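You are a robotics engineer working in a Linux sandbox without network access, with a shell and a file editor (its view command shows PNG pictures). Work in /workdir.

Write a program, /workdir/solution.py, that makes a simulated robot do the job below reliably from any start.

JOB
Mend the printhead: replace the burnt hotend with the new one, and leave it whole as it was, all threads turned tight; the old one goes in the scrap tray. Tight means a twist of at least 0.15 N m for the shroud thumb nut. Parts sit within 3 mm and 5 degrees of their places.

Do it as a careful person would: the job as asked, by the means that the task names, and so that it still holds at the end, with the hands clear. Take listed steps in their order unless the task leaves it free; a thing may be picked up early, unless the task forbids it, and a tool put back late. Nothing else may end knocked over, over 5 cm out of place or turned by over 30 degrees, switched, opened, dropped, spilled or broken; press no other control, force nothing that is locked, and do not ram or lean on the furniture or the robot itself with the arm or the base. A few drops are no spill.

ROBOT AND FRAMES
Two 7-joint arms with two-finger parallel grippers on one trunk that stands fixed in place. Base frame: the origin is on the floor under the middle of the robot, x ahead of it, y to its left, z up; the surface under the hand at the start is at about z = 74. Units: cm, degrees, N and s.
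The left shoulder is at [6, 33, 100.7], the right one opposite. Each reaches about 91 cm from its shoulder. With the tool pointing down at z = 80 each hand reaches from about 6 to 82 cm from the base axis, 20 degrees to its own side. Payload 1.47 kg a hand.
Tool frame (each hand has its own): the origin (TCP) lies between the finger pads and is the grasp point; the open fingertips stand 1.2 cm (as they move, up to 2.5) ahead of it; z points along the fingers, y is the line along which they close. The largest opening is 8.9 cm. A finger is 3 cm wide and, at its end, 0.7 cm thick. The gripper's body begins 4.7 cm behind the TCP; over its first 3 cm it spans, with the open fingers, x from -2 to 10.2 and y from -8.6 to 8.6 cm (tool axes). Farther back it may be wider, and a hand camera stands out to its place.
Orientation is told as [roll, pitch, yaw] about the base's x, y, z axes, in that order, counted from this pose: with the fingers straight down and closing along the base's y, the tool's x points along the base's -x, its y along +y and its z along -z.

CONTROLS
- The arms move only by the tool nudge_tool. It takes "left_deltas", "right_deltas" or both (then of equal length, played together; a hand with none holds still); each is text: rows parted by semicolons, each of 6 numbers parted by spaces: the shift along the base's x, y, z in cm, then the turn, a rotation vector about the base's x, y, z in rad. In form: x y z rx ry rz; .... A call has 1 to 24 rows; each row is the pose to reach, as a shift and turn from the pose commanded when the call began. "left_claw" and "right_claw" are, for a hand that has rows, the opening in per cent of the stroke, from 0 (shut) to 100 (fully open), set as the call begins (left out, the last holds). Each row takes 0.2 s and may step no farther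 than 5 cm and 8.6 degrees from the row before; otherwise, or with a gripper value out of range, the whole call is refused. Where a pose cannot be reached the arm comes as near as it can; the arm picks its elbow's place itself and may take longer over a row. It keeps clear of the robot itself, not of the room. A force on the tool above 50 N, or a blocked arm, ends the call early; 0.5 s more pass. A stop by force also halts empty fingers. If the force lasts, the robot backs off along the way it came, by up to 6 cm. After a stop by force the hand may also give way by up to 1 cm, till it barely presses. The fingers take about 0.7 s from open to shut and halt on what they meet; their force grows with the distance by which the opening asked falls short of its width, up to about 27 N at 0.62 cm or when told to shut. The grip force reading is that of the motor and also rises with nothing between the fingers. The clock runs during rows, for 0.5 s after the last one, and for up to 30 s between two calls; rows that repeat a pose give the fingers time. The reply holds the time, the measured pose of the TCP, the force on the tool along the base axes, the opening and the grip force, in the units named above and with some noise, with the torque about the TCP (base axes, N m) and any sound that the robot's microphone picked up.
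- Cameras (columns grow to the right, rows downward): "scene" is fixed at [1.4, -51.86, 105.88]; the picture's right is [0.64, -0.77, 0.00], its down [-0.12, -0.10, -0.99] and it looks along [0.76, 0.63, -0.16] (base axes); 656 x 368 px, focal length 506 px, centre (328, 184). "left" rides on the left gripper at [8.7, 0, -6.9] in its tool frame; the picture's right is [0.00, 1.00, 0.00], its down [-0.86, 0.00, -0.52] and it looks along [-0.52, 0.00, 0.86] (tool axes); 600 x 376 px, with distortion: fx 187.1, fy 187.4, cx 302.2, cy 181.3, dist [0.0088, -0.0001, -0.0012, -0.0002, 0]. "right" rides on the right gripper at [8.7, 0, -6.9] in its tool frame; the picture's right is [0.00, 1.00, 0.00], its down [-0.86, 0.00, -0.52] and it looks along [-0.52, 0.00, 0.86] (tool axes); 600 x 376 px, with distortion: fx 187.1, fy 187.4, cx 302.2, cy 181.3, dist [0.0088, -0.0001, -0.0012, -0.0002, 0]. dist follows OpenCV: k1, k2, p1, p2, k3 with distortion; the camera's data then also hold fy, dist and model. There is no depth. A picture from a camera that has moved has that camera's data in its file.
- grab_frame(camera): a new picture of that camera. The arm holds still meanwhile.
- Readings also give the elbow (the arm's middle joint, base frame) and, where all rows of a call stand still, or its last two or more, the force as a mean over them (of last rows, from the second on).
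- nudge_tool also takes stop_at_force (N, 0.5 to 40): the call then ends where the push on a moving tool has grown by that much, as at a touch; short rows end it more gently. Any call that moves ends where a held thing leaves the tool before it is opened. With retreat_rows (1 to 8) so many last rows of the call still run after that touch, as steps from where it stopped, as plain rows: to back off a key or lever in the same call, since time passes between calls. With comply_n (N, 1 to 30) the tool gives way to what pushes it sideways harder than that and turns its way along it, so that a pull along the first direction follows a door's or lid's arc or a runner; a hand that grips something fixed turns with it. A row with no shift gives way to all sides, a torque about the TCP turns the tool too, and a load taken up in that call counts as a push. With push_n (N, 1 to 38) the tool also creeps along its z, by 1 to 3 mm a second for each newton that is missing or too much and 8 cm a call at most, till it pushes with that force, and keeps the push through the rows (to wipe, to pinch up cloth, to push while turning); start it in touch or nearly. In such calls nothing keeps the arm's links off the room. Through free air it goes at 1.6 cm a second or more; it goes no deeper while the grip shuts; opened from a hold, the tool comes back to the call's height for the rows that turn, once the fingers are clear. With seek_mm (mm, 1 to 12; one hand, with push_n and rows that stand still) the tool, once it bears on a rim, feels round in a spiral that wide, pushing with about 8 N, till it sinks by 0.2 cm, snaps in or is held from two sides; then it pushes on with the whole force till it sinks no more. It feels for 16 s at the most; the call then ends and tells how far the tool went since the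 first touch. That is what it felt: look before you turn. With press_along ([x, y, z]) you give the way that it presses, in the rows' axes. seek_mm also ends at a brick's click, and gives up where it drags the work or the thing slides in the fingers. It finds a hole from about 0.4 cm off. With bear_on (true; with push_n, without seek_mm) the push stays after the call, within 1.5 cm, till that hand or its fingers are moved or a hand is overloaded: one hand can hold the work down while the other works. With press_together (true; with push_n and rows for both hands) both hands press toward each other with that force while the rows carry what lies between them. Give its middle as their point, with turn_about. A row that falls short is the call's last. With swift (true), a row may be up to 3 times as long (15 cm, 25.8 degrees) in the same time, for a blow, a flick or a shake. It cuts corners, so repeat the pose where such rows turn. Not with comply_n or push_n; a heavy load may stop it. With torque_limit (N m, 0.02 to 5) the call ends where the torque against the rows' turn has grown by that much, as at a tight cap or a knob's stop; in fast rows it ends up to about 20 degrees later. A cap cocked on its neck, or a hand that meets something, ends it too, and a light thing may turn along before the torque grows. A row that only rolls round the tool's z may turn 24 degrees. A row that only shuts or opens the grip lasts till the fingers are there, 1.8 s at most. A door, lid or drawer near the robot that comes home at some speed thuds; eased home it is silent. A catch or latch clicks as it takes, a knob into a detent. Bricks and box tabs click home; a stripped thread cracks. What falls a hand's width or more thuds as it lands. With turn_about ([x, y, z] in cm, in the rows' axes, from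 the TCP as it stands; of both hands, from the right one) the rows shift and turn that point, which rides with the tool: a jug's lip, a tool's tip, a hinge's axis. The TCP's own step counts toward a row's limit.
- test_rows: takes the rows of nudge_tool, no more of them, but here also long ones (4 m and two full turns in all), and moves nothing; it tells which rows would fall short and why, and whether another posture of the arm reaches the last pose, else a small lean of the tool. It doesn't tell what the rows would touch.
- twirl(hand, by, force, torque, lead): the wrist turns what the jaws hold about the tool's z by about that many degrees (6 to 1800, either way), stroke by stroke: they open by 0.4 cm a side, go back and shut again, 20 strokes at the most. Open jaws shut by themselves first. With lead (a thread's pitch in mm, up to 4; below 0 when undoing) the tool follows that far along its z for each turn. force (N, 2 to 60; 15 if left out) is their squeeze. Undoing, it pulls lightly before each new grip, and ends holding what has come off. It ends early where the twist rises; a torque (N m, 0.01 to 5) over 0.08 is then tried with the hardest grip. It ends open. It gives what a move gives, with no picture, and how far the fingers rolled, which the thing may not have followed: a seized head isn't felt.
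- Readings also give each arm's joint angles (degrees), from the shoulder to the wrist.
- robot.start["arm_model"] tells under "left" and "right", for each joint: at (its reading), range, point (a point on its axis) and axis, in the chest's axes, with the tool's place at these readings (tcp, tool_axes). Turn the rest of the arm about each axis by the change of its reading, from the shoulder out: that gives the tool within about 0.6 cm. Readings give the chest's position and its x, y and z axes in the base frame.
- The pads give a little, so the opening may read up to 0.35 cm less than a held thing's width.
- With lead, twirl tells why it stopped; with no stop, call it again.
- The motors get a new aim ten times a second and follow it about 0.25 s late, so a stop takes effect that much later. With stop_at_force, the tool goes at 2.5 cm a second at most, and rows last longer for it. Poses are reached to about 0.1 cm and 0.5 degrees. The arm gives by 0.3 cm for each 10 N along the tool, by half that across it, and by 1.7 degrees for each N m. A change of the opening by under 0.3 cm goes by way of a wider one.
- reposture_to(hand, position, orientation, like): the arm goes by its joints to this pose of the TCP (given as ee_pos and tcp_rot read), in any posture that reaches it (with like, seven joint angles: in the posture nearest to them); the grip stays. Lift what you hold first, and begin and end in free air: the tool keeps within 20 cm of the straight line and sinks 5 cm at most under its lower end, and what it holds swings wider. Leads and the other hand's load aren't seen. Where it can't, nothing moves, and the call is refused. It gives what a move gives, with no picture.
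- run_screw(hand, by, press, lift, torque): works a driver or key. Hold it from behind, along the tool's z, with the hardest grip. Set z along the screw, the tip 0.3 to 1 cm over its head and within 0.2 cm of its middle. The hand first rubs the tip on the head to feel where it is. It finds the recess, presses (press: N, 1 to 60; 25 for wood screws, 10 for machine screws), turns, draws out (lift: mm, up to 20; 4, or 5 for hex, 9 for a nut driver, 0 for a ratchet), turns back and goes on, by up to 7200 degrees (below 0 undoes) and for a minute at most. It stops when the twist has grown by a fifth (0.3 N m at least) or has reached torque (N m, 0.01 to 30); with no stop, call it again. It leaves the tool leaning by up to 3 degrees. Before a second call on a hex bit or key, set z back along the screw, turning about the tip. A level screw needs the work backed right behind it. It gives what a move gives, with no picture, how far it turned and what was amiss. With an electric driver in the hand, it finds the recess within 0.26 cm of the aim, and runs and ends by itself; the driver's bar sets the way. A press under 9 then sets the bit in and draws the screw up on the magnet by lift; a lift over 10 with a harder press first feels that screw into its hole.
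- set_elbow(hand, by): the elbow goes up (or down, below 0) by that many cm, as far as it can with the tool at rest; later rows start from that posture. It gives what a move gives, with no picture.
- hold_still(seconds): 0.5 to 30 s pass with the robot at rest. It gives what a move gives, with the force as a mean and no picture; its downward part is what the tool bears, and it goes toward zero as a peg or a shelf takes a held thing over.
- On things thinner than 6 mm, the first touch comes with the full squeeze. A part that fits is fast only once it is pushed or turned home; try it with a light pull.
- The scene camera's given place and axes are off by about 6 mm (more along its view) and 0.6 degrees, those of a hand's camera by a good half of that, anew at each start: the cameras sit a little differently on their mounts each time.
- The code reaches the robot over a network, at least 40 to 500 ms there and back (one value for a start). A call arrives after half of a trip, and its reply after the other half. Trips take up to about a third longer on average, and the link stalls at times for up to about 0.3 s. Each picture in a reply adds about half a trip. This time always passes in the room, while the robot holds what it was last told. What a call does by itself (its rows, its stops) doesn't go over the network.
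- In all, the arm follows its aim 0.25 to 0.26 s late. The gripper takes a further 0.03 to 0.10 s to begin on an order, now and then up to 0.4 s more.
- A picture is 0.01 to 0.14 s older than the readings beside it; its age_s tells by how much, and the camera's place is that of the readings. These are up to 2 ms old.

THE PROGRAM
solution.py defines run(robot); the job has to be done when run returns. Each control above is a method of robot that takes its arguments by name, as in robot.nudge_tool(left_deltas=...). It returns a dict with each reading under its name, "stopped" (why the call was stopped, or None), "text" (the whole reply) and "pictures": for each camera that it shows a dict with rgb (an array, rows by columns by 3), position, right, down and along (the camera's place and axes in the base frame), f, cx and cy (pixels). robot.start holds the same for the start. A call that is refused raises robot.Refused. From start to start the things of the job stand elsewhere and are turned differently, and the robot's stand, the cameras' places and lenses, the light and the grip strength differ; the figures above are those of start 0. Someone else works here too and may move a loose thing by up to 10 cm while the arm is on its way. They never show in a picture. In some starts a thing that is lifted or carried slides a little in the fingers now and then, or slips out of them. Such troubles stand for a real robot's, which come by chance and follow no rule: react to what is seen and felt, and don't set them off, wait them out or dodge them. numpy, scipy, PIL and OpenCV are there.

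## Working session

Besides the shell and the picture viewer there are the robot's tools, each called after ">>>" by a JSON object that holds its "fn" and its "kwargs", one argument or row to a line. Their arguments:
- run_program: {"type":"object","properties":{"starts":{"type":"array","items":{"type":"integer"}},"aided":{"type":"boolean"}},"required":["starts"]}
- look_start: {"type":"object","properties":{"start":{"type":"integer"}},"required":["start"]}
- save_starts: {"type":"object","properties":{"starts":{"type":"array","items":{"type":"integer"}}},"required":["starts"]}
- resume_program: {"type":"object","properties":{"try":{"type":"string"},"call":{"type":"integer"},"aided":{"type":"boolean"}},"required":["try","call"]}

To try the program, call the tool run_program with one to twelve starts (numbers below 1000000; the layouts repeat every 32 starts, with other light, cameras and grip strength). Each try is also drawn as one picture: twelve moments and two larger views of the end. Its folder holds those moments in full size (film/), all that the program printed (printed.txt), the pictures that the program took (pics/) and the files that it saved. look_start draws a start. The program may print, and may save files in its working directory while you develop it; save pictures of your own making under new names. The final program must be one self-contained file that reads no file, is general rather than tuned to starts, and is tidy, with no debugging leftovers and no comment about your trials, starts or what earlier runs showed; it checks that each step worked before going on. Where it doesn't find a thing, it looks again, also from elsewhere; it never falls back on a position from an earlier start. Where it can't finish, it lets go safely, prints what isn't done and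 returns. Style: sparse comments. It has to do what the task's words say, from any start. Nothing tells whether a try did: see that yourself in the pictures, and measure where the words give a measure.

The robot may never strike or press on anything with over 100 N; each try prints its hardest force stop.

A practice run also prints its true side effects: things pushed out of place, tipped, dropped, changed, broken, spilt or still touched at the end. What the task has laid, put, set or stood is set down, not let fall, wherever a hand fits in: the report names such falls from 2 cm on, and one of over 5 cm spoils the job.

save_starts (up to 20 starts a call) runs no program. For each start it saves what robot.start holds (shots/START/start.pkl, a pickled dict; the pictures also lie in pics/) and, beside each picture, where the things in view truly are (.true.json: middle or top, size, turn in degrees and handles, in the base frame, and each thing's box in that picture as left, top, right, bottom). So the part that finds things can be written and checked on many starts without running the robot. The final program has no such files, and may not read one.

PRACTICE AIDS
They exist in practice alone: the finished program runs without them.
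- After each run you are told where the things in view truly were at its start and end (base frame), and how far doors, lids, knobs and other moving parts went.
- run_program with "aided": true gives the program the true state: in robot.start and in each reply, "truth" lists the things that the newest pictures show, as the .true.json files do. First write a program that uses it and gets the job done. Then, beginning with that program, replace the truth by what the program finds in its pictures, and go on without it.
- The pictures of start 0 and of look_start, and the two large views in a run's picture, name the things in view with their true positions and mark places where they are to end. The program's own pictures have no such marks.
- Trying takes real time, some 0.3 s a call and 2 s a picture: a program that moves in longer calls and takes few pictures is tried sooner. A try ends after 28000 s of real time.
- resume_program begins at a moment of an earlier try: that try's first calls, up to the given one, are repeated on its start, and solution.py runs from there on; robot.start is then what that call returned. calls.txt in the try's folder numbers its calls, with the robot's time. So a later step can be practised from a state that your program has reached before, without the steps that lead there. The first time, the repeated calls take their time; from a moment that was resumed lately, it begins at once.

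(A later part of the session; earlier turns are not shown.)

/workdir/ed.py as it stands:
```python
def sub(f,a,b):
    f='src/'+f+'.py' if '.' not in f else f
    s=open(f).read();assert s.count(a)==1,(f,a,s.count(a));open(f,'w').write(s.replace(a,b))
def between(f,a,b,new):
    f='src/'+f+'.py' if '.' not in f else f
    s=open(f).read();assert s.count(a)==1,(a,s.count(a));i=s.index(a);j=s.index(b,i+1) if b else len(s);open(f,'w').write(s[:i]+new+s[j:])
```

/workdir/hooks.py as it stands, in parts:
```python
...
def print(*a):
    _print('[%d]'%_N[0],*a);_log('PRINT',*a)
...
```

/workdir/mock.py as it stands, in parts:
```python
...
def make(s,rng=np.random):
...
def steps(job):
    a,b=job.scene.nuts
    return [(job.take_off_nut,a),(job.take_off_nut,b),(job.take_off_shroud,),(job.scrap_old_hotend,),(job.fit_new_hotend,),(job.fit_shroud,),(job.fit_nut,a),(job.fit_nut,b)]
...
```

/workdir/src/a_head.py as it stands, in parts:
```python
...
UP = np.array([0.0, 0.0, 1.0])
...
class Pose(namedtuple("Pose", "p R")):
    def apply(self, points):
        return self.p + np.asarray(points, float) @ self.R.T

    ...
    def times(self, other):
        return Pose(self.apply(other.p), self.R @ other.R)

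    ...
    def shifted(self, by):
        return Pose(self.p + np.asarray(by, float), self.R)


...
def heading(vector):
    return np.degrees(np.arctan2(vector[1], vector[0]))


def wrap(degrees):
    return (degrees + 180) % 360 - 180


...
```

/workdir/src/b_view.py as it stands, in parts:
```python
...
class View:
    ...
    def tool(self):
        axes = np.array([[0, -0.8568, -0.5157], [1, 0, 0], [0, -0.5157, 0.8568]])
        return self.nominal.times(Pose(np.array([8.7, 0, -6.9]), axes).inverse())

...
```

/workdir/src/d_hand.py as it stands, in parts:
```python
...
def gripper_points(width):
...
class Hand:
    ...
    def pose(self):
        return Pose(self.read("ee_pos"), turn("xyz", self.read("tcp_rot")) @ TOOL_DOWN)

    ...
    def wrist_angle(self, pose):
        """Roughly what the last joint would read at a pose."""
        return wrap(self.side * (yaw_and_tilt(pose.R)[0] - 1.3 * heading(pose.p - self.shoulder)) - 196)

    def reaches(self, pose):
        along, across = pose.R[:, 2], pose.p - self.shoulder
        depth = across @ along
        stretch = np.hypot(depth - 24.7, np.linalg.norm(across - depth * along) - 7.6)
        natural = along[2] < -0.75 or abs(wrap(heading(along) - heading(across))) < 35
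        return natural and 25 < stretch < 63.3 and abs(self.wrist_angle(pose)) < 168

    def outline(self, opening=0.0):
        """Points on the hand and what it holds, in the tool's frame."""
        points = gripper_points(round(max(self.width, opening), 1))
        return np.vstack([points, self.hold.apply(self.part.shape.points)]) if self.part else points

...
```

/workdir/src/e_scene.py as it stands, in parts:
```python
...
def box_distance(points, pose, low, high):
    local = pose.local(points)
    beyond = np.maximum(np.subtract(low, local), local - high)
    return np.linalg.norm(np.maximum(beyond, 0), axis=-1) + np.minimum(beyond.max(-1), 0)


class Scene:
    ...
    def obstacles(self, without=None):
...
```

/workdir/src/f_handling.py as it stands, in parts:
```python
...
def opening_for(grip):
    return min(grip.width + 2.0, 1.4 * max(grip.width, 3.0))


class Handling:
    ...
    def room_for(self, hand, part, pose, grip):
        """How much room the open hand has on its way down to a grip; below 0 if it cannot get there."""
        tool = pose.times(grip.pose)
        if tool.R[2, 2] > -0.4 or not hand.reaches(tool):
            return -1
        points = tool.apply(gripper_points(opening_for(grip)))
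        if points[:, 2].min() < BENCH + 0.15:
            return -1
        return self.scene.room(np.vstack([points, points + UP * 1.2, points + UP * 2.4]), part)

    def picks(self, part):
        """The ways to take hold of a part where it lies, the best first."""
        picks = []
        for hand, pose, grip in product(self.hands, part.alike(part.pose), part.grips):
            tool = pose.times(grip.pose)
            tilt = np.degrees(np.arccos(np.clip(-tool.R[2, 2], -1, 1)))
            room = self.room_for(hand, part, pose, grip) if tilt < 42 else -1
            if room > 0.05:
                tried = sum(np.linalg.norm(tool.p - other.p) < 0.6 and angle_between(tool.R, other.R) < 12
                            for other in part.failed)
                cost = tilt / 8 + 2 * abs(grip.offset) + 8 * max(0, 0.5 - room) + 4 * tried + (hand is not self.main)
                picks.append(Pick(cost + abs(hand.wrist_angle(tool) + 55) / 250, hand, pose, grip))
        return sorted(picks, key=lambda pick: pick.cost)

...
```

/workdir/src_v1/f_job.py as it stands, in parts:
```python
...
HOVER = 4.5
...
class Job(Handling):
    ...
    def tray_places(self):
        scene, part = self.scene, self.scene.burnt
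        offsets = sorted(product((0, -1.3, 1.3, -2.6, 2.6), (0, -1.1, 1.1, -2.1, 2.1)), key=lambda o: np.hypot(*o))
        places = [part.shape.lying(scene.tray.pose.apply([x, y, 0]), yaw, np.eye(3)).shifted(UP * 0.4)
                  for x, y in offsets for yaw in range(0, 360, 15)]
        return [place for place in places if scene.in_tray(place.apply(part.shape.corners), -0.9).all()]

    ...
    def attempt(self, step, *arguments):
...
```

```bash
cd /workdir && cat summ.py && python3 summ.py; ls runs; cat t2.py look.py
```

```text
import json,pickle
for i in range(32):
    d={}
    for c in ['scene','left','right']:
        for t in json.load(open(f'shots/{i}/pics/000_{c}.true.json'))['things']:
            d[(t['name'],tuple(t.get('centre',t.get('top'))))]=t
    s=pickle.load(open(f'shots/{i}/start.pkl','rb'))
    print(i,s['left_ee_pos'],s['right_ee_pos'],s['left_tcp_rot'],s['chest position'])
    for k,t in sorted(d.items()):
        if k[0]=='scrap':continue
        if any(w in k[0] for w in['hotend','shroud','scrap']): print('    ',k,t['size'],t['yaw'],t.get('tilt'),t.get('foot_top_z'))
    print('     others:',sorted(set(k[0] for k in d if not any(w in k[0] for w in['hotend','shroud','scrap']))))
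0 [45.35, 18.9, 102.26] [42.76, -17.7, 105.98] [0.0, 0.0, 0.0] [-0.02, 0.0, 100.7]
     ('burnt hotend', (66.2, 5.5, 78.0)) [2.2, 6.4, 2.2] -90.0 0 [76.9, 79.1]
     ('fan shroud', (66.5, 5.5, 79.1)) [11.4, 4.6, 2.8] -90.0 0 [77.7, 80.5]
     ('new hotend', (68.1, 21.1, 75.1)) [2.2, 6.4, 2.2] 43.0 0 [74.0, 76.2]
     ('scrap tray', (75.1, -16.0, 75.4)) [13.0, 10.0, 2.8] -101.0 0 [74.0, 76.8]
     ('shroud thumb nut', (66.5, 0.7, 80.4)) [2.2, 2.2, 1.7] -90.0 0 [79.5, 81.2]
     ('shroud thumb nut', (66.5, 10.3, 80.4)) [2.2, 2.2, 1.7] -90.0 0 [79.5, 81.2]
     others: ['stepper driver module']
1 [41.96, 19.54, 107.53] [42.65, -17.93, 101.33] [0.0, 0.0, 0.0] [-0.02, 0.01, 100.69]
     ('burnt hotend', (66.2, 10.5, 78.0)) [2.2, 6.4, 2.2] -90.0 0 [76.9, 79.1]
     ('fan shroud', (66.5, 10.5, 79.1)) [11.4, 4.6, 2.8] -90.0 0 [77.7, 80.5]
     ('new hotend', (60.5, -6.7, 75.1)) [2.2, 6.4, 2.2] 175.0 0 [74.0, 76.2]
     ('scrap tray', (76.6, -12.4, 75.4)) [13.0, 10.0, 2.8] -91.0 0 [74.0, 76.8]
     ('shroud thumb nut', (66.5, 5.7, 80.4)) [2.2, 2.2, 1.7] -90.0 0 [79.5, 81.2]
     ('shroud thumb nut', (66.5, 15.3, 80.4)) [2.2, 2.2, 1.7] -90.0 0 [79.5, 81.2]
     others: []
2 [33.87, 19.63, 111.29] [38.0, -9.52, 107.74] [0.0, 0.0, 0.0] [0.01, -0.0, 100.69]
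     ('burnt hotend', (66.2, 10.5, 78.0)) [2.2, 6.4, 2.2] -90.0 0 [76.9, 79.1]
     ('fan shroud', (66.5, 10.5, 79.1)) [11.4, 4.6, 2.8] -90.0 0 [77.7, 80.5]
     ('new hotend', (58.0, 1.0, 75.1)) [2.2, 6.4, 2.2] 20.0 0 [74.0, 76.2]
     ('scrap tray', (62.5, -15.6, 75.4)) [13.0, 10.0, 2.8] -106.0 0 [74.0, 76.8]
     ('shroud thumb nut', (66.5, 5.7, 80.4)) [2.2, 2.2, 1.7] -90.0 0 [79.5, 81.2]
     ('shroud thumb nut', (66.5, 15.3, 80.4)) [2.2, 2.2, 1.7] -90.0 0 [79.5, 81.2]
     others: []
3 [34.48, 18.6, 110.55] [38.45, -7.38, 107.57] [0.0, 0.0, 0.0] [-0.01, -0.0, 100.7]
     ('burnt hotend', (71.2, 15.5, 78.0)) [2.2, 6.4, 2.2] -90.0 0 [76.9, 79.1]
     ('fan shroud', (71.5, 15.5, 79.1)) [11.4, 4.6, 2.8] -90.0 0 [77.7, 80.5]
     ('new hotend', (56.2, -9.7, 75.1)) [2.2, 6.4, 2.2] -150.0 0 [74.0, 76.2]
     ('shroud thumb nut', (71.5, 10.7, 80.4)) [2.2, 2.2, 1.7] -90.0 0 [79.5, 81.2]
     ('shroud thumb nut', (71.5, 20.3, 80.4)) [2.2, 2.2, 1.7] -90.0 0 [79.5, 81.2]
     others: []
4 [44.14, 27.58, 108.53] [43.34, -16.27, 106.03] [0.0, 0.0, 0.0] [-0.01, 0.01, 100.71]
     ('burnt hotend', (71.2, 15.5, 78.0)) [2.2, 6.4, 2.2] -90.0 0 [76.9, 79.1]
     ('fan shroud', (71.5, 15.5, 79.1)) [11.4, 4.6, 2.8] -90.0 0 [77.7, 80.5]
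     ('new hotend', (57.9, -6.4, 75.1)) [2.2, 6.4, 2.2] 38.0 0 [74.0, 76.2]
     ('scrap tray', (73.2, -10.2, 75.4)) [13.0, 10.0, 2.8] -78.0 0 [74.0, 76.8]
     ('shroud thumb nut', (71.5, 10.7, 80.4)) [2.2, 2.2, 1.7] -90.0 0 [79.5, 81.2]
     ('shroud thumb nut', (71.5, 20.3, 80.4)) [2.2, 2.2, 1.7] -90.0 0 [79.5, 81.2]
     others: []
5 [38.67, 25.44, 106.17] [36.99, -12.87, 109.42] [0.0, 0.0, 0.0] [0.01, 0.02, 100.71]
     ('burnt hotend', (71.2, 15.5, 78.0)) [2.2, 6.4, 2.2] -90.0 0 [76.9, 79.1]
     ('fan shroud', (71.5, 15.5, 79.1)) [11.4, 4.6, 2.8] -90.0 0 [77.7, 80.5]
     ('new hotend', (59.5, -8.5, 75.1)) [2.2, 6.4, 2.2] 30.0 0 [74.0, 76.2]
     ('shroud thumb nut', (71.5, 10.7, 80.4)) [2.2, 2.2, 1.7] -90.0 0 [79.5, 81.2]
     ('shroud thumb nut', (71.5, 20.3, 80.4)) [2.2, 2.2, 1.7] -90.0 0 [79.5, 81.2]
     others: []
6 [37.86, 10.02, 107.45] [48.42, -31.33, 101.04] [0.0, 0.0, 0.0] [-0.02, 0.02, 100.72]
     ('burnt hotend', (66.2, 0.5, 78.0)) [2.2, 6.4, 2.2] -90.0 0 [76.9, 79.1]
     ('fan shroud', (66.5, 0.5, 79.1)) [11.4, 4.6, 2.8] -90.0 0 [77.7, 80.5]
     ('new hotend', (56.5, -19.3, 75.1)) [2.2, 6.4, 2.2] 137.0 0 [74.0, 76.2]
     ('scrap tray', (75.2, -23.7, 75.4)) [13.0, 10.0, 2.8] -111.0 0 [74.0, 76.8]
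     ('shroud thumb nut', (66.5, -4.3, 80.4)) [2.2, 2.2, 1.7] -90.0 0 [79.5, 81.2]
     ('shroud thumb nut', (66.5, 5.3, 80.4)) [2.2, 2.2, 1.7] -90.0 0 [79.5, 81.2]
     others: []
7 [43.2, 16.58, 107.0] [43.0, -17.11, 102.95] [0.0, 0.0, 0.0] [-0.0, 0.0, 100.7]
     ('burnt hotend', (66.2, 10.5, 78.0)) [2.2, 6.4, 2.2] -90.0 0 [76.9, 79.1]
     ('fan shroud', (66.5, 10.5, 79.1)) [11.4, 4.6, 2.8] -90.0 0 [77.7, 80.5]
     ('new hotend', (61.9, -16.8, 75.1)) [2.2, 6.4, 2.2] -42.0 0 [74.0, 76.2]
     ('shroud thumb nut', (66.5, 5.7, 80.4)) [2.2, 2.2, 1.7] -90.0 0 [79.5, 81.2]
     ('shroud thumb nut', (66.5, 15.3, 80.4)) [2.2, 2.2, 1.7] -90.0 0 [79.5, 81.2]
     others: []
8 [40.82, 21.81, 107.96] [44.84, -11.44, 101.43] [0.0, 0.0, 0.0] [0.0, -0.01, 100.7]
     ('burnt hotend', (66.2, 15.5, 78.0)) [2.2, 6.4, 2.2] -90.0 0 [76.9, 79.1]
     ('fan shroud', (66.5, 15.5, 79.1)) [11.4, 4.6, 2.8] -90.0 0 [77.7, 80.5]
     ('new hotend', (70.5, 6.6, 75.2)) [2.2, 6.4, 2.2] -169.0 4 [73.9, 76.5]
     ('scrap tray', (65.5, -5.5, 75.4)) [13.0, 10.0, 2.8] -88.0 0 [74.0, 76.8]
     ('shroud thumb nut', (66.5, 10.7, 80.4)) [2.2, 2.2, 1.7] -90.0 0 [79.5, 81.2]
     ('shroud thumb nut', (66.5, 20.3, 80.4)) [2.2, 2.2, 1.7] -90.0 0 [79.5, 81.2]
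     others: []
9 [42.23, 18.87, 103.4] [37.32, -11.82, 107.32] [0.0, 0.0, 0.0] [0.0, -0.0, 100.7]
     ('burnt hotend', (66.2, 5.5, 78.0)) [2.2, 6.4, 2.2] -90.0 0 [76.9, 79.1]
     ('fan shroud', (66.5, 5.5, 79.1)) [11.4, 4.6, 2.8] -90.0 0 [77.7, 80.5]
     ('new hotend', (60.5, -6.0, 75.1)) [2.2, 6.4, 2.2] 22.0 0 [74.0, 76.2]
     ('scrap tray', (60.9, -23.3, 75.4)) [13.0, 10.0, 2.8] -28.0 0 [74.0, 76.8]
     ('shroud thumb nut', (66.5, 0.7, 80.4)) [2.2, 2.2, 1.7] -90.0 0 [79.5, 81.2]
     ('shroud thumb nut', (66.5, 10.3, 80.4)) [2.2, 2.2, 1.7] -90.0 0 [79.5, 81.2]
     others: []
10 [35.75, 29.44, 110.76] [38.58, -6.82, 108.84] [0.0, 0.0, 0.0] [-0.01, -0.01, 100.69]
     ('burnt hotend', (71.2, 20.5, 78.0)) [2.2, 6.4, 2.2] -90.0 0 [76.9, 79.1]
     ('fan shroud', (71.5, 20.5, 79.1)) [11.4, 4.6, 2.8] -90.0 0 [77.7, 80.5]
     ('new hotend', (70.7, 34.6, 75.1)) [2.2, 6.4, 2.2] 62.0 0 [74.0, 76.2]
     ('scrap tray', (67.3, -0.9, 75.4)) [13.0, 10.0, 2.8] -43.0 0 [74.0, 76.8]
     ('shroud thumb nut', (71.5, 15.7, 80.4)) [2.2, 2.2, 1.7] -90.0 0 [79.5, 81.2]
     ('shroud thumb nut', (71.5, 25.3, 80.4)) [2.2, 2.2, 1.7] -90.0 0 [79.5, 81.2]
     others: []
11 [45.94, 22.57, 103.6] [42.6, -18.11, 104.91] [0.0, 0.0, 0.1] [-0.01, 0.03, 100.69]
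     ('burnt hotend', (66.2, 10.5, 78.0)) [2.2, 6.4, 2.2] -90.0 0 [76.9, 79.1]
     ('fan shroud', (66.5, 10.5, 79.1)) [11.4, 4.6, 2.8] -90.0 0 [77.7, 80.5]
     ('new hotend', (61.5, -15.3, 75.1)) [2.2, 6.4, 2.2] 1.0 0 [74.0, 76.2]
     ('shroud thumb nut', (66.5, 5.7, 80.4)) [2.2, 2.2, 1.7] -90.0 0 [79.5, 81.2]
     ('shroud thumb nut', (66.5, 15.3, 80.4)) [2.2, 2.2, 1.7] -90.0 0 [79.5, 81.2]
     others: ['leaflet']
12 [38.84, 25.14, 110.33] [37.75, -10.45, 108.77] [0.0, -0.1, 0.1] [0.0, 0.0, 100.7]
     ('burnt hotend', (66.2, 10.5, 78.0)) [2.2, 6.4, 2.2] -90.0 0 [76.9, 79.1]
     ('fan shroud', (66.5, 10.5, 79.1)) [11.4, 4.6, 2.8] -90.0 0 [77.7, 80.5]
     ('new hotend', (61.0, 24.5, 75.1)) [2.2, 6.4, 2.2] -146.0 0 [74.0, 76.2]
     ('scrap tray', (61.5, -8.0, 75.4)) [13.0, 10.0, 2.8] 170.0 0 [74.0, 76.8]
     ('shroud thumb nut', (66.5, 5.7, 80.4)) [2.2, 2.2, 1.7] -90.0 0 [79.5, 81.2]
     ('shroud thumb nut', (66.5, 15.3, 80.4)) [2.2, 2.2, 1.7] -90.0 0 [79.5, 81.2]
     others: []
13 [41.12, 21.19, 105.28] [40.91, -21.6, 109.58] [0.0, 0.0, 0.0] [0.01, 0.01, 100.68]
     ('burnt hotend', (66.2, 5.5, 78.0)) [2.2, 6.4, 2.2] -90.0 0 [76.9, 79.1]
     ('fan shroud', (66.5, 5.5, 79.1)) [11.4, 4.6, 2.8] -90.0 0 [77.7, 80.5]
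     ('new hotend', (60.4, -8.1, 75.1)) [2.2, 6.4, 2.2] 0.0 0 [74.0, 76.2]
     ('shroud thumb nut', (66.5, 0.7, 80.4)) [2.2, 2.2, 1.7] -90.0 0 [79.5, 81.2]
     ('shroud thumb nut', (66.5, 10.3, 80.4)) [2.2, 2.2, 1.7] -90.0 0 [79.5, 81.2]
     others: ['stepper driver module']
14 [46.53, 31.15, 104.91] [37.49, -11.28, 110.62] [0.0, 0.0, 0.0] [-0.01, -0.02, 100.72]
     ('burnt hotend', (66.2, 10.5, 78.0)) [2.2, 6.4, 2.2] -90.0 0 [76.9, 79.1]
     ('fan shroud', (66.5, 10.5, 79.1)) [11.4, 4.6, 2.8] -90.0 0 [77.7, 80.5]
     ('new hotend', (63.8, 24.7, 75.1)) [2.2, 6.4, 2.2] -160.0 0 [74.0, 76.2]
     ('shroud thumb nut', (66.5, 5.7, 80.4)) [2.2, 2.2, 1.7] -90.0 0 [79.5, 81.2]
     ('shroud thumb nut', (66.5, 15.3, 80.4)) [2.2, 2.2, 1.7] -90.0 0 [79.5, 81.2]
     others: ['bed relay', 'flat fuse', 'stepper driver module']
15 [35.24, 17.07, 109.68] [41.65, -20.18, 107.06] [0.0, 0.0, 0.0] [-0.01, -0.01, 100.7]
     ('burnt hotend', (66.2, 5.5, 78.0)) [2.2, 6.4, 2.2] -90.0 0 [76.9, 79.1]
     ('fan shroud', (66.5, 5.5, 79.1)) [11.4, 4.6, 2.8] -90.0 0 [77.7, 80.5]
     ('new hotend', (52.8, -1.4, 75.1)) [2.2, 6.4, 2.2] 108.0 0 [74.0, 76.2]
     ('scrap tray', (64.4, -13.8, 75.4)) [13.0, 10.0, 2.8] -81.0 0 [74.0, 76.8]
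     ('shroud thumb nut', (66.5, 0.7, 80.4)) [2.2, 2.2, 1.7] -90.0 0 [79.5, 81.2]
     ('shroud thumb nut', (66.5, 10.3, 80.4)) [2.2, 2.2, 1.7] -90.0 0 [79.5, 81.2]
     others: []
16 [38.9, 25.04, 104.9] [44.42, -12.95, 104.91] [0.0, -0.1, 0.1] [0.0, 0.01, 100.72]
     ('burnt hotend', (66.2, 15.5, 78.0)) [2.2, 6.4, 2.2] -90.0 0 [76.9, 79.1]
     ('fan shroud', (66.5, 15.5, 79.1)) [11.4, 4.6, 2.8] -90.0 0 [77.7, 80.5]
     ('new hotend', (57.4, 27.3, 75.1)) [2.2, 6.4, 2.2] -114.0 0 [74.0, 76.2]
     ('scrap tray', (57.6, -7.9, 75.4)) [13.0, 10.0, 2.8] 114.0 0 [74.0, 76.8]
     ('shroud thumb nut', (66.5, 10.7, 80.4)) [2.2, 2.2, 1.7] -90.0 0 [79.5, 81.2]
     ('shroud thumb nut', (66.5, 20.3, 80.4)) [2.2, 2.2, 1.7] -90.0 0 [79.5, 81.2]
     others: []
17 [42.68, 17.84, 105.44] [42.8, -17.69, 104.35] [0.0, 0.0, 0.0] [-0.01, -0.02, 100.69]
     ('burnt hotend', (66.2, 0.5, 78.0)) [2.2, 6.4, 2.2] -90.0 0 [76.9, 79.1]
     ('fan shroud', (66.5, 0.5, 79.1)) [11.4, 4.6, 2.8] -90.0 0 [77.7, 80.5]
     ('new hotend', (57.0, -3.5, 75.1)) [2.2, 6.4, 2.2] 41.0 0 [74.0, 76.2]
     ('scrap tray', (62.1, -18.3, 75.4)) [13.0, 10.0, 2.8] -40.0 0 [74.0, 76.8]
     ('shroud thumb nut', (66.5, -4.3, 80.4)) [2.2, 2.2, 1.7] -90.0 0 [79.5, 81.2]
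     ('shroud thumb nut', (66.5, 5.3, 80.4)) [2.2, 2.2, 1.7] -90.0 0 [79.5, 81.2]
     others: ['flat fuse', 'stepper driver module']
18 [43.57, 15.6, 106.61] [39.45, -24.15, 107.03] [0.0, 0.0, 0.0] [-0.01, -0.0, 100.7]
     ('burnt hotend', (66.2, 0.5, 78.0)) [2.2, 6.4, 2.2] -90.0 0 [76.9, 79.1]
     ('fan shroud', (66.5, 0.5, 79.1)) [11.4, 4.6, 2.8] -90.0 0 [77.7, 80.5]
     ('new hotend', (58.6, -18.0, 75.1)) [2.2, 6.4, 2.2] -102.0 0 [74.0, 76.2]
     ('shroud thumb nut', (66.5, -4.3, 80.4)) [2.2, 2.2, 1.7] -90.0 0 [79.5, 81.2]
     ('shroud thumb nut', (66.5, 5.3, 80.4)) [2.2, 2.2, 1.7] -90.0 0 [79.5, 81.2]
     others: []
19 [41.15, 21.21, 104.05] [45.18, -9.99, 105.1] [0.0, -0.1, 0.0] [0.01, -0.01, 100.69]
     ('burnt hotend', (66.2, 10.5, 78.0)) [2.2, 6.4, 2.2] -90.0 0 [76.9, 79.1]
     ('fan shroud', (66.5, 10.5, 79.1)) [11.4, 4.6, 2.8] -90.0 0 [77.7, 80.5]
     ('new hotend', (52.0, 9.5, 75.1)) [2.2, 6.4, 2.2] 144.0 0 [74.0, 76.2]
     ('scrap tray', (61.9, -14.5, 75.4)) [13.0, 10.0, 2.8] -69.0 0 [74.0, 76.8]
     ('shroud thumb nut', (66.5, 5.7, 80.4)) [2.2, 2.2, 1.7] -90.0 0 [79.5, 81.2]
     ('shroud thumb nut', (66.5, 15.3, 80.4)) [2.2, 2.2, 1.7] -90.0 0 [79.5, 81.2]
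     others: []
20 [41.58, 39.0, 101.57] [46.2, -2.6, 106.47] [0.0, 0.0, 0.0] [0.01, -0.01, 100.69]
     ('burnt hotend', (71.2, 20.5, 78.0)) [2.2, 6.4, 2.2] -90.0 0 [76.9, 79.1]
     ('fan shroud', (71.5, 20.5, 79.1)) [11.4, 4.6, 2.8] -90.0 0 [77.7, 80.5]
     ('new hotend', (60.0, 26.9, 75.1)) [2.2, 6.4, 2.2] -157.0 0 [74.0, 76.2]
     ('scrap tray', (64.8, 1.3, 75.4)) [13.0, 10.0, 2.8] -59.0 0 [74.0, 76.8]
     ('shroud thumb nut', (71.5, 15.7, 80.4)) [2.2, 2.2, 1.7] -90.0 0 [79.5, 81.2]
     ('shroud thumb nut', (71.5, 25.3, 80.4)) [2.2, 2.2, 1.7] -90.0 0 [79.5, 81.2]
     others: ['flat fuse', 'stepper driver module']
21 [41.32, 20.87, 108.58] [43.04, -17.04, 105.36] [0.0, 0.0, 0.0] [0.02, 0.01, 100.69]
     ('burnt hotend', (66.2, 10.5, 78.0)) [2.2, 6.4, 2.2] -90.0 0 [76.9, 79.1]
     ('fan shroud', (66.5, 10.5, 79.1)) [11.4, 4.6, 2.8] -90.0 0 [77.7, 80.5]
     ('new hotend', (70.3, 0.5, 75.2)) [2.2, 6.4, 2.2] 19.0 3 [73.9, 76.4]
     ('scrap tray', (75.4, -13.9, 75.4)) [13.0, 10.0, 2.8] -115.0 0 [74.0, 76.8]
     ('shroud thumb nut', (66.5, 5.7, 80.4)) [2.2, 2.2, 1.7] -90.0 0 [79.5, 81.2]
     ('shroud thumb nut', (66.5, 15.3, 80.4)) [2.2, 2.2, 1.7] -90.0 0 [79.5, 81.2]
     others: []
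22 [39.46, 24.19, 107.91] [37.26, -12.05, 107.62] [0.0, 0.0, 0.0] [-0.01, 0.0, 100.72]
     ('burnt hotend', (66.2, 10.5, 78.0)) [2.2, 6.4, 2.2] -90.0 0 [76.9, 79.1]
     ('fan shroud', (66.5, 10.5, 79.1)) [11.4, 4.6, 2.8] -90.0 0 [77.7, 80.5]
     ('new hotend', (62.5, -5.3, 75.1)) [2.2, 6.4, 2.2] -98.0 0 [74.0, 76.2]
     ('shroud thumb nut', (66.5, 5.7, 80.4)) [2.2, 2.2, 1.7] -90.0 0 [79.5, 81.2]
     ('shroud thumb nut', (66.5, 15.3, 80.4)) [2.2, 2.2, 1.7] -90.0 0 [79.5, 81.2]
     others: []
23 [45.65, 21.68, 106.16] [43.88, -14.71, 104.72] [0.0, 0.0, 0.1] [-0.0, 0.01, 100.71]
     ('burnt hotend', (66.2, 10.5, 78.0)) [2.2, 6.4, 2.2] -90.0 0 [76.9, 79.1]
     ('fan shroud', (66.5, 10.5, 79.1)) [11.4, 4.6, 2.8] -90.0 0 [77.7, 80.5]
     ('new hotend', (55.5, 4.9, 75.1)) [2.2, 6.4, 2.2] -92.0 0 [74.0, 76.2]
     ('scrap tray', (60.3, -14.4, 75.4)) [13.0, 10.0, 2.8] -39.0 0 [74.0, 76.8]
     ('shroud thumb nut', (66.5, 5.7, 80.4)) [2.2, 2.2, 1.7] -90.0 0 [79.5, 81.2]
     ('shroud thumb nut', (66.5, 15.3, 80.4)) [2.2, 2.2, 1.7] -90.0 0 [79.5, 81.2]
     others: []
24 [33.78, 19.83, 111.15] [38.97, -3.82, 107.67] [0.0, 0.0, 0.1] [-0.01, -0.01, 100.72]
     ('burnt hotend', (71.2, 20.5, 78.0)) [2.2, 6.4, 2.2] -90.0 0 [76.9, 79.1]
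     ('fan shroud', (71.5, 20.5, 79.1)) [11.4, 4.6, 2.8] -90.0 0 [77.7, 80.5]
     ('new hotend', (59.7, -1.7, 75.1)) [2.2, 6.4, 2.2] -30.0 0 [74.0, 76.2]
     ('shroud thumb nut', (71.5, 15.7, 80.4)) [2.2, 2.2, 1.7] -90.0 0 [79.5, 81.2]
     ('shroud thumb nut', (71.5, 25.3, 80.4)) [2.2, 2.2, 1.7] -90.0 0 [79.5, 81.2]
     others: []
25 [40.06, 23.19, 110.56] [44.81, -11.53, 102.3] [0.0, -0.1, 0.0] [0.01, 0.0, 100.7]
     ('burnt hotend', (71.2, 20.5, 78.0)) [2.2, 6.4, 2.2] -90.0 0 [76.9, 79.1]
     ('fan shroud', (71.5, 20.5, 79.1)) [11.4, 4.6, 2.8] -90.0 0 [77.7, 80.5]
     ('new hotend', (58.4, -4.6, 75.1)) [2.2, 6.4, 2.2] -65.0 0 [74.0, 76.2]
     ('scrap tray', (77.4, -1.8, 75.4)) [13.0, 10.0, 2.8] -128.0 0 [74.0, 76.8]
     ('shroud thumb nut', (71.5, 15.7, 80.4)) [2.2, 2.2, 1.7] -90.0 0 [79.5, 81.2]
     ('shroud thumb nut', (71.5, 25.3, 80.4)) [2.2, 2.2, 1.7] -90.0 0 [79.5, 81.2]
     others: []
26 [47.55, 43.43, 106.9] [46.28, -1.27, 108.74] [0.0, 0.0, 0.0] [0.01, -0.0, 100.7]
     ('burnt hotend', (71.2, 20.5, 78.0)) [2.2, 6.4, 2.2] -90.0 0 [76.9, 79.1]
     ('fan shroud', (71.5, 20.5, 79.1)) [11.4, 4.6, 2.8] -90.0 0 [77.7, 80.5]
     ('new hotend', (63.7, 33.2, 75.1)) [2.2, 6.4, 2.2] 53.0 0 [74.0, 76.2]
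     ('scrap tray', (63.6, 1.6, 75.4)) [13.0, 10.0, 2.8] 153.0 0 [74.0, 76.8]
     ('shroud thumb nut', (71.5, 15.7, 80.4)) [2.2, 2.2, 1.7] -90.0 0 [79.5, 81.2]
     ('shroud thumb nut', (71.5, 25.3, 80.4)) [2.2, 2.2, 1.7] -90.0 0 [79.5, 81.2]
     others: ['bed relay', 'flat fuse', 'stepper driver module']
27 [38.83, 25.13, 106.83] [37.99, -9.43, 107.27] [0.0, -0.1, 0.0] [0.0, -0.02, 100.7]
     ('burnt hotend', (66.2, 10.5, 78.0)) [2.2, 6.4, 2.2] -90.0 0 [76.9, 79.1]
     ('fan shroud', (66.5, 10.5, 79.1)) [11.4, 4.6, 2.8] -90.0 0 [77.7, 80.5]
     ('new hotend', (65.0, 24.8, 75.1)) [2.2, 6.4, 2.2] 12.0 0 [74.0, 76.2]
     ('shroud thumb nut', (66.5, 5.7, 80.4)) [2.2, 2.2, 1.7] -90.0 0 [79.5, 81.2]
     ('shroud thumb nut', (66.5, 15.3, 80.4)) [2.2, 2.2, 1.7] -90.0 0 [79.5, 81.2]
     others: []
28 [34.71, 18.15, 110.8] [37.9, -9.88, 109.77] [0.0, 0.0, 0.0] [-0.01, 0.01, 100.7]
     ('burnt hotend', (66.2, 15.5, 78.0)) [2.2, 6.4, 2.2] -90.0 0 [76.9, 79.1]
     ('fan shroud', (66.5, 15.5, 79.1)) [11.4, 4.6, 2.8] -90.0 0 [77.7, 80.5]
     ('new hotend', (56.6, 4.9, 75.1)) [2.2, 6.4, 2.2] -137.0 0 [74.0, 76.2]
     ('shroud thumb nut', (66.5, 10.7, 80.4)) [2.2, 2.2, 1.7] -90.0 0 [79.5, 81.2]
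     ('shroud thumb nut', (66.5, 20.3, 80.4)) [2.2, 2.2, 1.7] -90.0 0 [79.5, 81.2]
     others: []
29 [42.19, 18.99, 106.38] [44.03, -14.2, 105.98] [0.0, 0.0, 0.0] [0.01, 0.0, 100.7]
     ('burnt hotend', (66.2, 5.5, 78.0)) [2.2, 6.4, 2.2] -90.0 0 [76.9, 79.1]
     ('fan shroud', (66.5, 5.5, 79.1)) [11.4, 4.6, 2.8] -90.0 0 [77.7, 80.5]
     ('new hotend', (49.0, -14.3, 75.1)) [2.2, 6.4, 2.2] -179.0 0 [74.0, 76.2]
     ('scrap tray', (61.4, -11.5, 75.4)) [13.0, 10.0, 2.8] 82.0 0 [74.0, 76.8]
     ('shroud thumb nut', (66.5, 0.7, 80.4)) [2.2, 2.2, 1.7] -90.0 0 [79.5, 81.2]
     ('shroud thumb nut', (66.5, 10.3, 80.4)) [2.2, 2.2, 1.7] -90.0 0 [79.5, 81.2]
     others: []
30 [40.25, 36.1, 107.64] [45.14, -10.19, 100.98] [0.0, 0.0, 0.1] [-0.0, 0.01, 100.7]
     ('burnt hotend', (66.2, 20.5, 78.0)) [2.2, 6.4, 2.2] -90.0 0 [76.9, 79.1]
     ('fan shroud', (66.5, 20.5, 79.1)) [11.4, 4.6, 2.8] -90.0 0 [77.7, 80.5]
     ('new hotend', (63.8, 33.5, 75.1)) [2.2, 6.4, 2.2] 50.0 0 [74.0, 76.2]
     ('scrap tray', (78.9, -2.8, 75.4)) [13.0, 10.0, 2.8] -70.0 0 [74.0, 76.8]
     ('shroud thumb nut', (66.5, 15.7, 80.4)) [2.2, 2.2, 1.7] -90.0 0 [79.5, 81.2]
     ('shroud thumb nut', (66.5, 25.3, 80.4)) [2.2, 2.2, 1.7] -90.0 0 [79.5, 81.2]
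     others: []
31 [43.04, 17.0, 103.42] [43.16, -16.7, 102.61] [0.0, 0.0, 0.0] [0.01, -0.0, 100.71]
     ('burnt hotend', (66.2, 5.5, 78.0)) [2.2, 6.4, 2.2] -90.0 0 [76.9, 79.1]
     ('fan shroud', (66.5, 5.5, 79.1)) [11.4, 4.6, 2.8] -90.0 0 [77.7, 80.5]
     ('new hotend', (74.7, 5.3, 75.1)) [2.2, 6.4, 2.2] 146.0 0 [74.0, 76.2]
     ('scrap tray', (57.5, -17.2, 75.4)) [13.0, 10.0, 2.8] -76.0 0 [74.0, 76.8]
     ('shroud thumb nut', (66.5, 0.7, 80.4)) [2.2, 2.2, 1.7] -90.0 0 [79.5, 81.2]
     ('shroud thumb nut', (66.5, 10.3, 80.4)) [2.2, 2.2, 1.7] -90.0 0 [79.5, 81.2]
     others: []
003_start0
004_start0
005_start0
006_start0
007_start0
008_start0
009_start0
010_start0
011_start1
011_start10
011_start13
011_start3
011_start6
011_start8
012_start0
013_start0
014_start0
015_start0
015_start10
016_start0
016_start10
017_start0
018_start1
018_start21
018_start22
018_start3
018_start31
018_start8
from dev import *
ims=[]
for r in sorted(glob.glob(sys.argv[1])):
    T={t['name']:t for t in pickle.load(open(r+'/truth.pkl','rb'))}
    V=[LV(r+'/%s.pkl'%n,None,h) for n,h in(('sl','left'),('sr','right'))]
    S=Scene();t0=time.time();ok=S.find_head(V),S.find_card(V),S.find_open_spots(V)
    print(r[5:],ok,'head',(S.head.p-T['fan shroud']['centre'])[:2].round(2),heading(S.head.R[:,0]).round(1),'card',S.card.p[:2].round(1),heading(S.card.R[:,0]).round(1),round(S.card_width),'gap %.1f'%-S.card.local(S.head.p)[0],end=' ')
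    if 'leaflet' in T: print(S.card.local(T['leaflet']['centre'])[:2].round(1),T['leaflet']['yaw']+90,end='')
    print()
    for part in (S.tray,S.new):
        for v in V:
            P=S.search(part,[v])
            if P is not None: part.pose=P
            if part.name in T: print('     ',part.name,None if P is None else err(P,truth_pose(T[part.name])))
    print('      t %.1f'%(time.time()-t0))
    v=V[0];im=v.rgb.astype(np.uint8).copy()
    for p in v.project(S.open_spots):cv2.circle(im,tuple(map(int,p)),1,(0,255,0))
    for P,lo,hi in S.obstacles():
        if hi[2]>20: lo,hi=lo,(0,hi[1],30)
        cv2.polylines(im,[cv2.convexHull(v.project(P.apply(box(*zip((lo[0],lo[1],max(lo[2],-1.4 if P is S.tray.pose else 0 if P is S.head or hi[2]>20 else -9)),hi)))).astype(np.int32))],True,(0,255,255))
    ims.append(im)
sheet(ims[:12],3)
from dev import *
ims=[]
for a in sys.argv[1:]:
    r,n=a.split(':');r=r.replace('_','_start')
    for k in n.split(','):ims+=both(RV(r,int(k)))
sheet(ims,4)
```

```bash
cd /workdir && cat > /tmp/e1.py <<'EOF'
from ed import *
between('d_hand','    def reaches(self, pose):','    def outline(','''    def stretch(self, pose):
        """How far the wrist would be from the shoulder at a pose."""
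        along, across = pose.R[:, 2], pose.p - self.shoulder
        depth = across @ along
        return np.hypot(depth - 24.7, np.linalg.norm(across - depth * along) - 7.6)

    def reaches(self, pose):
        along = pose.R[:, 2]
        natural = along[2] < -0.75 or abs(wrap(heading(along) - heading(pose.p - self.shoulder))) < 35
        return natural and 25 < self.stretch(pose) < 64.2 and abs(self.wrist_angle(pose)) < 168

''')
sub('f_handling','''        if tool.R[2, 2] > -0.4 or not hand.reaches(tool):
            return -1
''','''        if tool.R[2, 2] > -0.4 or not hand.reaches(tool) or hand.stretch(tool.shifted(UP * HOVER)) > 64.7:
            return -1
''')
sub('f_handling','''            room = self.room_for(hand, part, pose, grip) if tilt < 42 else -1
''','''            fitting = hand is self.main and tilt < 5 and not grip.offset if part.seated else tilt < 42
            room = self.room_for(hand, part, pose, grip) if fitting else -1
''')
sub('f_handling','''                picks.append(Pick(cost + abs(hand.wrist_angle(tool) + 55) / 250, hand, pose, grip))
''','''                cost += abs(hand.wrist_angle(tool) + 55) / 250 + max(0, hand.stretch(tool) - 63)
                picks.append(Pick(cost, hand, pose, grip))
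''')
EOF
python3 /tmp/e1.py 2>&1 || PYTHONPATH=. python3 /tmp/e1.py; cat > /tmp/d.py <<'EOF'
from mock import *
job=make(22);sc=job.scene
for st in steps(job)[:3]: job.attempt(*st)
part=sc.burnt;G=job.tray_places();print(len(G),sc.tray.pose)
for h,g in product(job.hands,part.grips):
    r=[job.room_for(h,part,x,g) for x in G];print(h.name,g[2:],np.round(max(r),2),sum(np.array(r)>.35), min(h.stretch(x.times(g.pose)) for x in G))
print(len(job.picks(part)))
EOF
PYTHONPATH=. python3 /tmp/d.py
```

```text
Traceback (most recent call last):
  File "/tmp/d.py", line 1, in <module>
    from mock import *
  File "/workdir/mock.py", line 1, in <module>
    from dev import *
  File "/workdir/dev.py", line 2, in <module>
    for f in sorted(glob.glob('src/*.py')): exec(compile(open(f).read(),f,'exec'))
                                            ~~~~^^^^^^^^^^^^^^^^^^^^^^^^^^^^^^^^^^
  File "src/a_head.py", line 6, in <module>
    import cv2
ModuleNotFoundError: No module named 'cv2'
```

```bash
cd /workdir && echo "PP=$PYTHONPATH"; git status 2>/dev/null | head -1; grep -n "def stretch" src/d_hand.py; cp /tmp/d.py ./_d.py; python3 _d.py
```

```text
49:    def stretch(self, pose):
312 Pose(p=array([84.1, -8.4, 75.4]), R=array([[ 0.0348995 ,  0.99939083,  0.        ],
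       [-0.99939083,  0.0348995 , -0.        ],
       [-0.        ,  0.        ,  1.        ]]))
left (0, 0, 0) -1 0 77.83354431726757
left (0, 14, 0) -1 0 72.81729565555229
left (0, -14, 0) -1 0 72.5762034063319
left (0, 25, 0) -1 0 68.49920686164828
left (0, -25, 0) -1 0 68.27176635422865
left (0, 0, 0.9) -1 0 77.50475655665053
left (0, 0, -0.9) -1 0 77.33231263824824
left (0, 0, 0) -1 0 77.83354431726757
left (0, 14, 0) -1 0 72.81729565555229
left (0, -14, 0) -1 0 72.5762034063319
left (0, 25, 0) -1 0 68.49920686164828
left (0, -25, 0) -1 0 68.27176635422865
left (0, 0, 0.9) -1 0 77.50475655665053
left (0, 0, -0.9) -1 0 77.33231263824824
right (0, 0, 0) -1 0 71.62016493481812
right (0, 14, 0) -1 0 66.80754733316651
right (0, -14, 0) -1 0 66.67560506449844
right (0, 25, 0) -0.19 0 62.493410997984874
right (0, -25, 0) 0.21 0 62.36152394039966
right (0, 0, 0.9) -1 0 71.45578964437652
right (0, 0, -0.9) -1 0 71.1522293269371
right (0, 0, 0) -1 0 71.62016493481812
right (0, 14, 0) -1 0 66.80754733316651
right (0, -14, 0) -1 0 66.67560506449844
right (0, 25, 0) 0.42 1 62.493410997984874
right (0, -25, 0) -0.06 0 62.36152394039966
right (0, 0, 0.9) -1 0 71.45578964437652
right (0, 0, -0.9) -1 0 71.1522293269371
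1
```

```bash
cd /workdir && rm _d.py; cat > /tmp/d.py <<'EOF'
from mock import *
job=make(22);sc=job.scene
for st in steps(job)[:3]: job.attempt(*st)
part=sc.burnt;G=job.tray_places();h=job.hands[1]
print(sc.card, sc.card_width)
for g in part.grips:
  if abs(g.lean)==25:
    rows=[]
    for x in G:
        t=x.times(g.pose)
        if h.stretch(t)<64.2:
            pts=t.apply(gripper_points(opening_for(g)));pts=np.vstack([pts,pts+UP*1.2,pts+UP*2.4])
            d=[box_distance(pts,*s).min() for s in sc.obstacles(part)]
            rows.append((round(min(d),2),int(np.argmin(d)),len(d),round(h.stretch(t),1),round(h.stretch(t.shifted(UP*4.5)),1),round(h.wrist_angle(t)),x.p.round(1),round(heading(x.R[:,0]))))
    print(g[2:]);[print('  ',r) for r in sorted(rows,key=lambda r:-r[0])[:6]]
EOF
python3 /tmp/d.py; cat src_v1/f_job.py | sed -n '/def tray/,/def seen_hold/p' | head -80
```

```text
Pose(p=array([76.7, 18.5, 74. ]), R=array([[1., 0., 0.],
       [0., 1., 0.],
       [0., 0., 1.]])) 43
(0, 25, 0)
   (np.float64(-0.19), 0, 29, np.float64(62.8), np.float64(62.7), -25, array([ 83.1, -11. ,  75.5]), -150)
   (np.float64(-0.23), 0, 29, np.float64(63.9), np.float64(63.8), -26, array([ 84.2, -11. ,  75.5]), -150)
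   (np.float64(-0.24), 26, 29, np.float64(63.6), np.float64(63.4), -11, array([ 84.2, -11. ,  75.5]), -165)
   (np.float64(-0.24), 26, 29, np.float64(62.5), np.float64(62.4), -10, array([ 83.1, -11. ,  75.5]), -165)
   (np.float64(-0.34), 0, 29, np.float64(62.8), np.float64(62.7), -9, array([83. , -9.7, 75.5]), -165)
   (np.float64(-0.35), 26, 29, np.float64(63.8), np.float64(63.7), -41, array([ 83.1, -11. ,  75.5]), -135)
(0, -25, 0)
   (np.float64(0.42), 24, 29, np.float64(62.7), np.float64(62.6), 171, array([84.1, -9.7, 75.5]), 15)
   (np.float64(0.21), 27, 29, np.float64(63.3), np.float64(63.2), 156, array([84.1, -8.4, 75.5]), 30)
   (np.float64(0.11), 26, 29, np.float64(63.0), np.float64(62.9), 155, array([84.1, -9.7, 75.5]), 30)
   (np.float64(0.11), 26, 29, np.float64(64.1), np.float64(64.0), 155, array([85.2, -9.7, 75.5]), 30)
   (np.float64(0.04), 0, 29, np.float64(63.0), np.float64(62.9), 172, array([84.1, -8.4, 75.5]), 15)
   (np.float64(-0.12), 27, 29, np.float64(64.1), np.float64(64.0), 140, array([84.1, -9.7, 75.5]), 45)
(0, 25, 0)
   (np.float64(0.42), 24, 29, np.float64(64.2), np.float64(64.0), 155, array([84.1, -9.7, 75.5]), -150)
   (np.float64(0.42), 24, 29, np.float64(62.8), np.float64(62.7), 171, array([83. , -9.7, 75.5]), -165)
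   (np.float64(0.16), 27, 29, np.float64(63.1), np.float64(63.0), 156, array([83. , -9.7, 75.5]), -150)
   (np.float64(0.12), 0, 29, np.float64(63.4), np.float64(63.3), 157, array([83. , -8.4, 75.5]), -150)
   (np.float64(-0.17), 26, 29, np.float64(63.9), np.float64(63.8), 154, array([ 84.2, -11. ,  75.5]), -150)
   (np.float64(-0.17), 26, 29, np.float64(62.8), np.float64(62.7), 155, array([ 83.1, -11. ,  75.5]), -150)
(0, -25, 0)
   (np.float64(-0.06), 0, 29, np.float64(62.7), np.float64(62.6), -9, array([84.1, -9.7, 75.5]), 15)
   (np.float64(-0.12), 27, 29, np.float64(64.1), np.float64(64.0), -40, array([84.1, -9.7, 75.5]), 45)
   (np.float64(-0.15), 26, 29, np.float64(62.4), np.float64(62.2), -11, array([ 84.2, -11. ,  75.5]), 15)
   (np.float64(-0.15), 26, 29, np.float64(63.4), np.float64(63.3), -11, array([ 85.3, -11. ,  75.5]), 15)
   (np.float64(-0.32), 0, 29, np.float64(63.7), np.float64(63.6), -10, array([85.2, -9.7, 75.5]), 15)
   (np.float64(-0.34), 26, 29, np.float64(62.7), np.float64(62.6), -26, array([ 84.2, -11. ,  75.5]), 30)
    def tray_places(self):
        scene, part = self.scene, self.scene.burnt
        offsets = sorted(product((0, -1.3, 1.3, -2.6, 2.6), (0, -1.1, 1.1, -2.1, 2.1)), key=lambda o: np.hypot(*o))
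        places = [part.shape.lying(scene.tray.pose.apply([x, y, 0]), yaw, np.eye(3)).shifted(UP * 0.4)
                  for x, y in offsets for yaw in range(0, 360, 15)]
        return [place for place in places if scene.in_tray(place.apply(part.shape.corners), -0.9).all()]

    def scrap_old_hotend(self):
        scene, part = self.scene, self.scene.burnt
        hand, goal = self.fetch(part, self.tray_places())
        grip = hand.hold.inverse()
        for _ in range(4):
            self.travel(hand, goal.times(grip).shifted(UP * 3.5))
            same = self.check_place(hand, scene.tray)
            places = sorted(self.tray_places(), key=lambda place: angle_between(place.R, goal.R) // 20)
            goal = next((place for place in places if self.fits(hand, place.times(grip), part)), None)
            if goal is None:
                raise Trouble("the scrap tray is out of this hand's reach")
            if same:
                break
        self.set_down(hand, goal)
        self.check_place(hand, part)
        self.check_place(hand, scene.tray)
        if not scene.in_tray(part.pose.p, -0.8):
            raise Trouble("the burnt hotend is not in the tray")

    def bring_over_seat(self, part, above, slack):
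        """Fetches a part and holds it at an offset from its seat; returns the tool's pose with the part home."""
        if part.shape is NUT:
            goals = [Pose(part.seat.p, part.seat.R @ turn("z", yaw)) for yaw in (0, 180)]
        else:
            goals = [part.seat]
        if part.shape is NUT and part.pose.R[2, 2] > 0.9:
            part.pose = Pose(part.pose.p, part.seat.R)
        hand, goal = self.fetch(part, goals, to_seat=True)
        if part.shape is NUT:
            goal = Pose(goal.p, goal.R @ self.stud_grip(part).R @ hand.hold.R)
        self.travel(hand, goal.times(hand.hold.inverse()).shifted(above))
        before, hand.hold = hand.hold, self.seen_hold(hand)
        if np.linalg.norm(hand.hold.p - before.p) > slack:
            raise Trouble(f"the {part.name} has slid in the fingers")
        tool = goal.times(hand.hold.inverse())
        hand.settle(tool.shifted(above), 0.06)
        return tool

    def sink_onto_studs(self, tool):
        hand = self.main
        hand.feel(UP * (tool.p[2] - hand.pose.p[2] - 0.5), 3, step=0.1)
        if hand.pose.p[2] > tool.p[2] + 0.25:
            hand.rows(np.zeros((5, 6)), push_n=6, seek_mm=3)
        if hand.pose.p[2] > tool.p[2] + 0.25:
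            hand.feel(UP * 2, 12, step=0.2)
            raise Trouble(f"the {hand.part.name} does not go onto its stud")

    def leave_in_seat(self, part):
        hand = self.main
        hand.let_go(part.opening)
        part.pose, part.seated = part.seat, True
        hand.move(hand.pose.shifted(UP * 3), step=1.0)
        view = hand.look()
        pose, score = fit(part.shape, [view], part.seat, (0.3, 0.3, 0, 0, 0, 3))
        if score < 0.5 or np.linalg.norm(pose.p - part.seat.p) > 0.3 or angle_between(pose.R, part.seat.R) > 4:
            raise Trouble(f"the {part.name} does not sit right")

    def fit_new_hotend(self):
        hand, part, inward = self.main, self.scene.new, self.scene.head.R[:, 0]
        tool = self.bring_over_seat(part, UP * 1.9 - inward * 0.3, 0.25)
        # Low enough for the fins to meet the fork, yet with the collar above it; then the neck drops in.
        placed = not hand.feel(UP * (tool.p[2] + 1.08 - hand.pose.p[2]), 3, step=0.1)
        placed = placed and hand.feel(inward * 0.8, 2.5, step=0.04)
        for force in (6, 14) if placed else ():
            hand.feel(UP * (tool.p[2] - hand.pose.p[2] - 0.4), force, step=0.1)
            if hand.pose.p[2] < tool.p[2] + 0.15:
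                return self.leave_in_seat(part)
        hand.feel(UP * 2, 15, step=0.2)
        raise Trouble("the new hotend does not go into its cradle")

    def fit_shroud(self):
        self.sink_onto_studs(self.bring_over_seat(self.scene.shroud, UP * 1.7, 0.25))
        self.leave_in_seat(self.scene.shroud)
```

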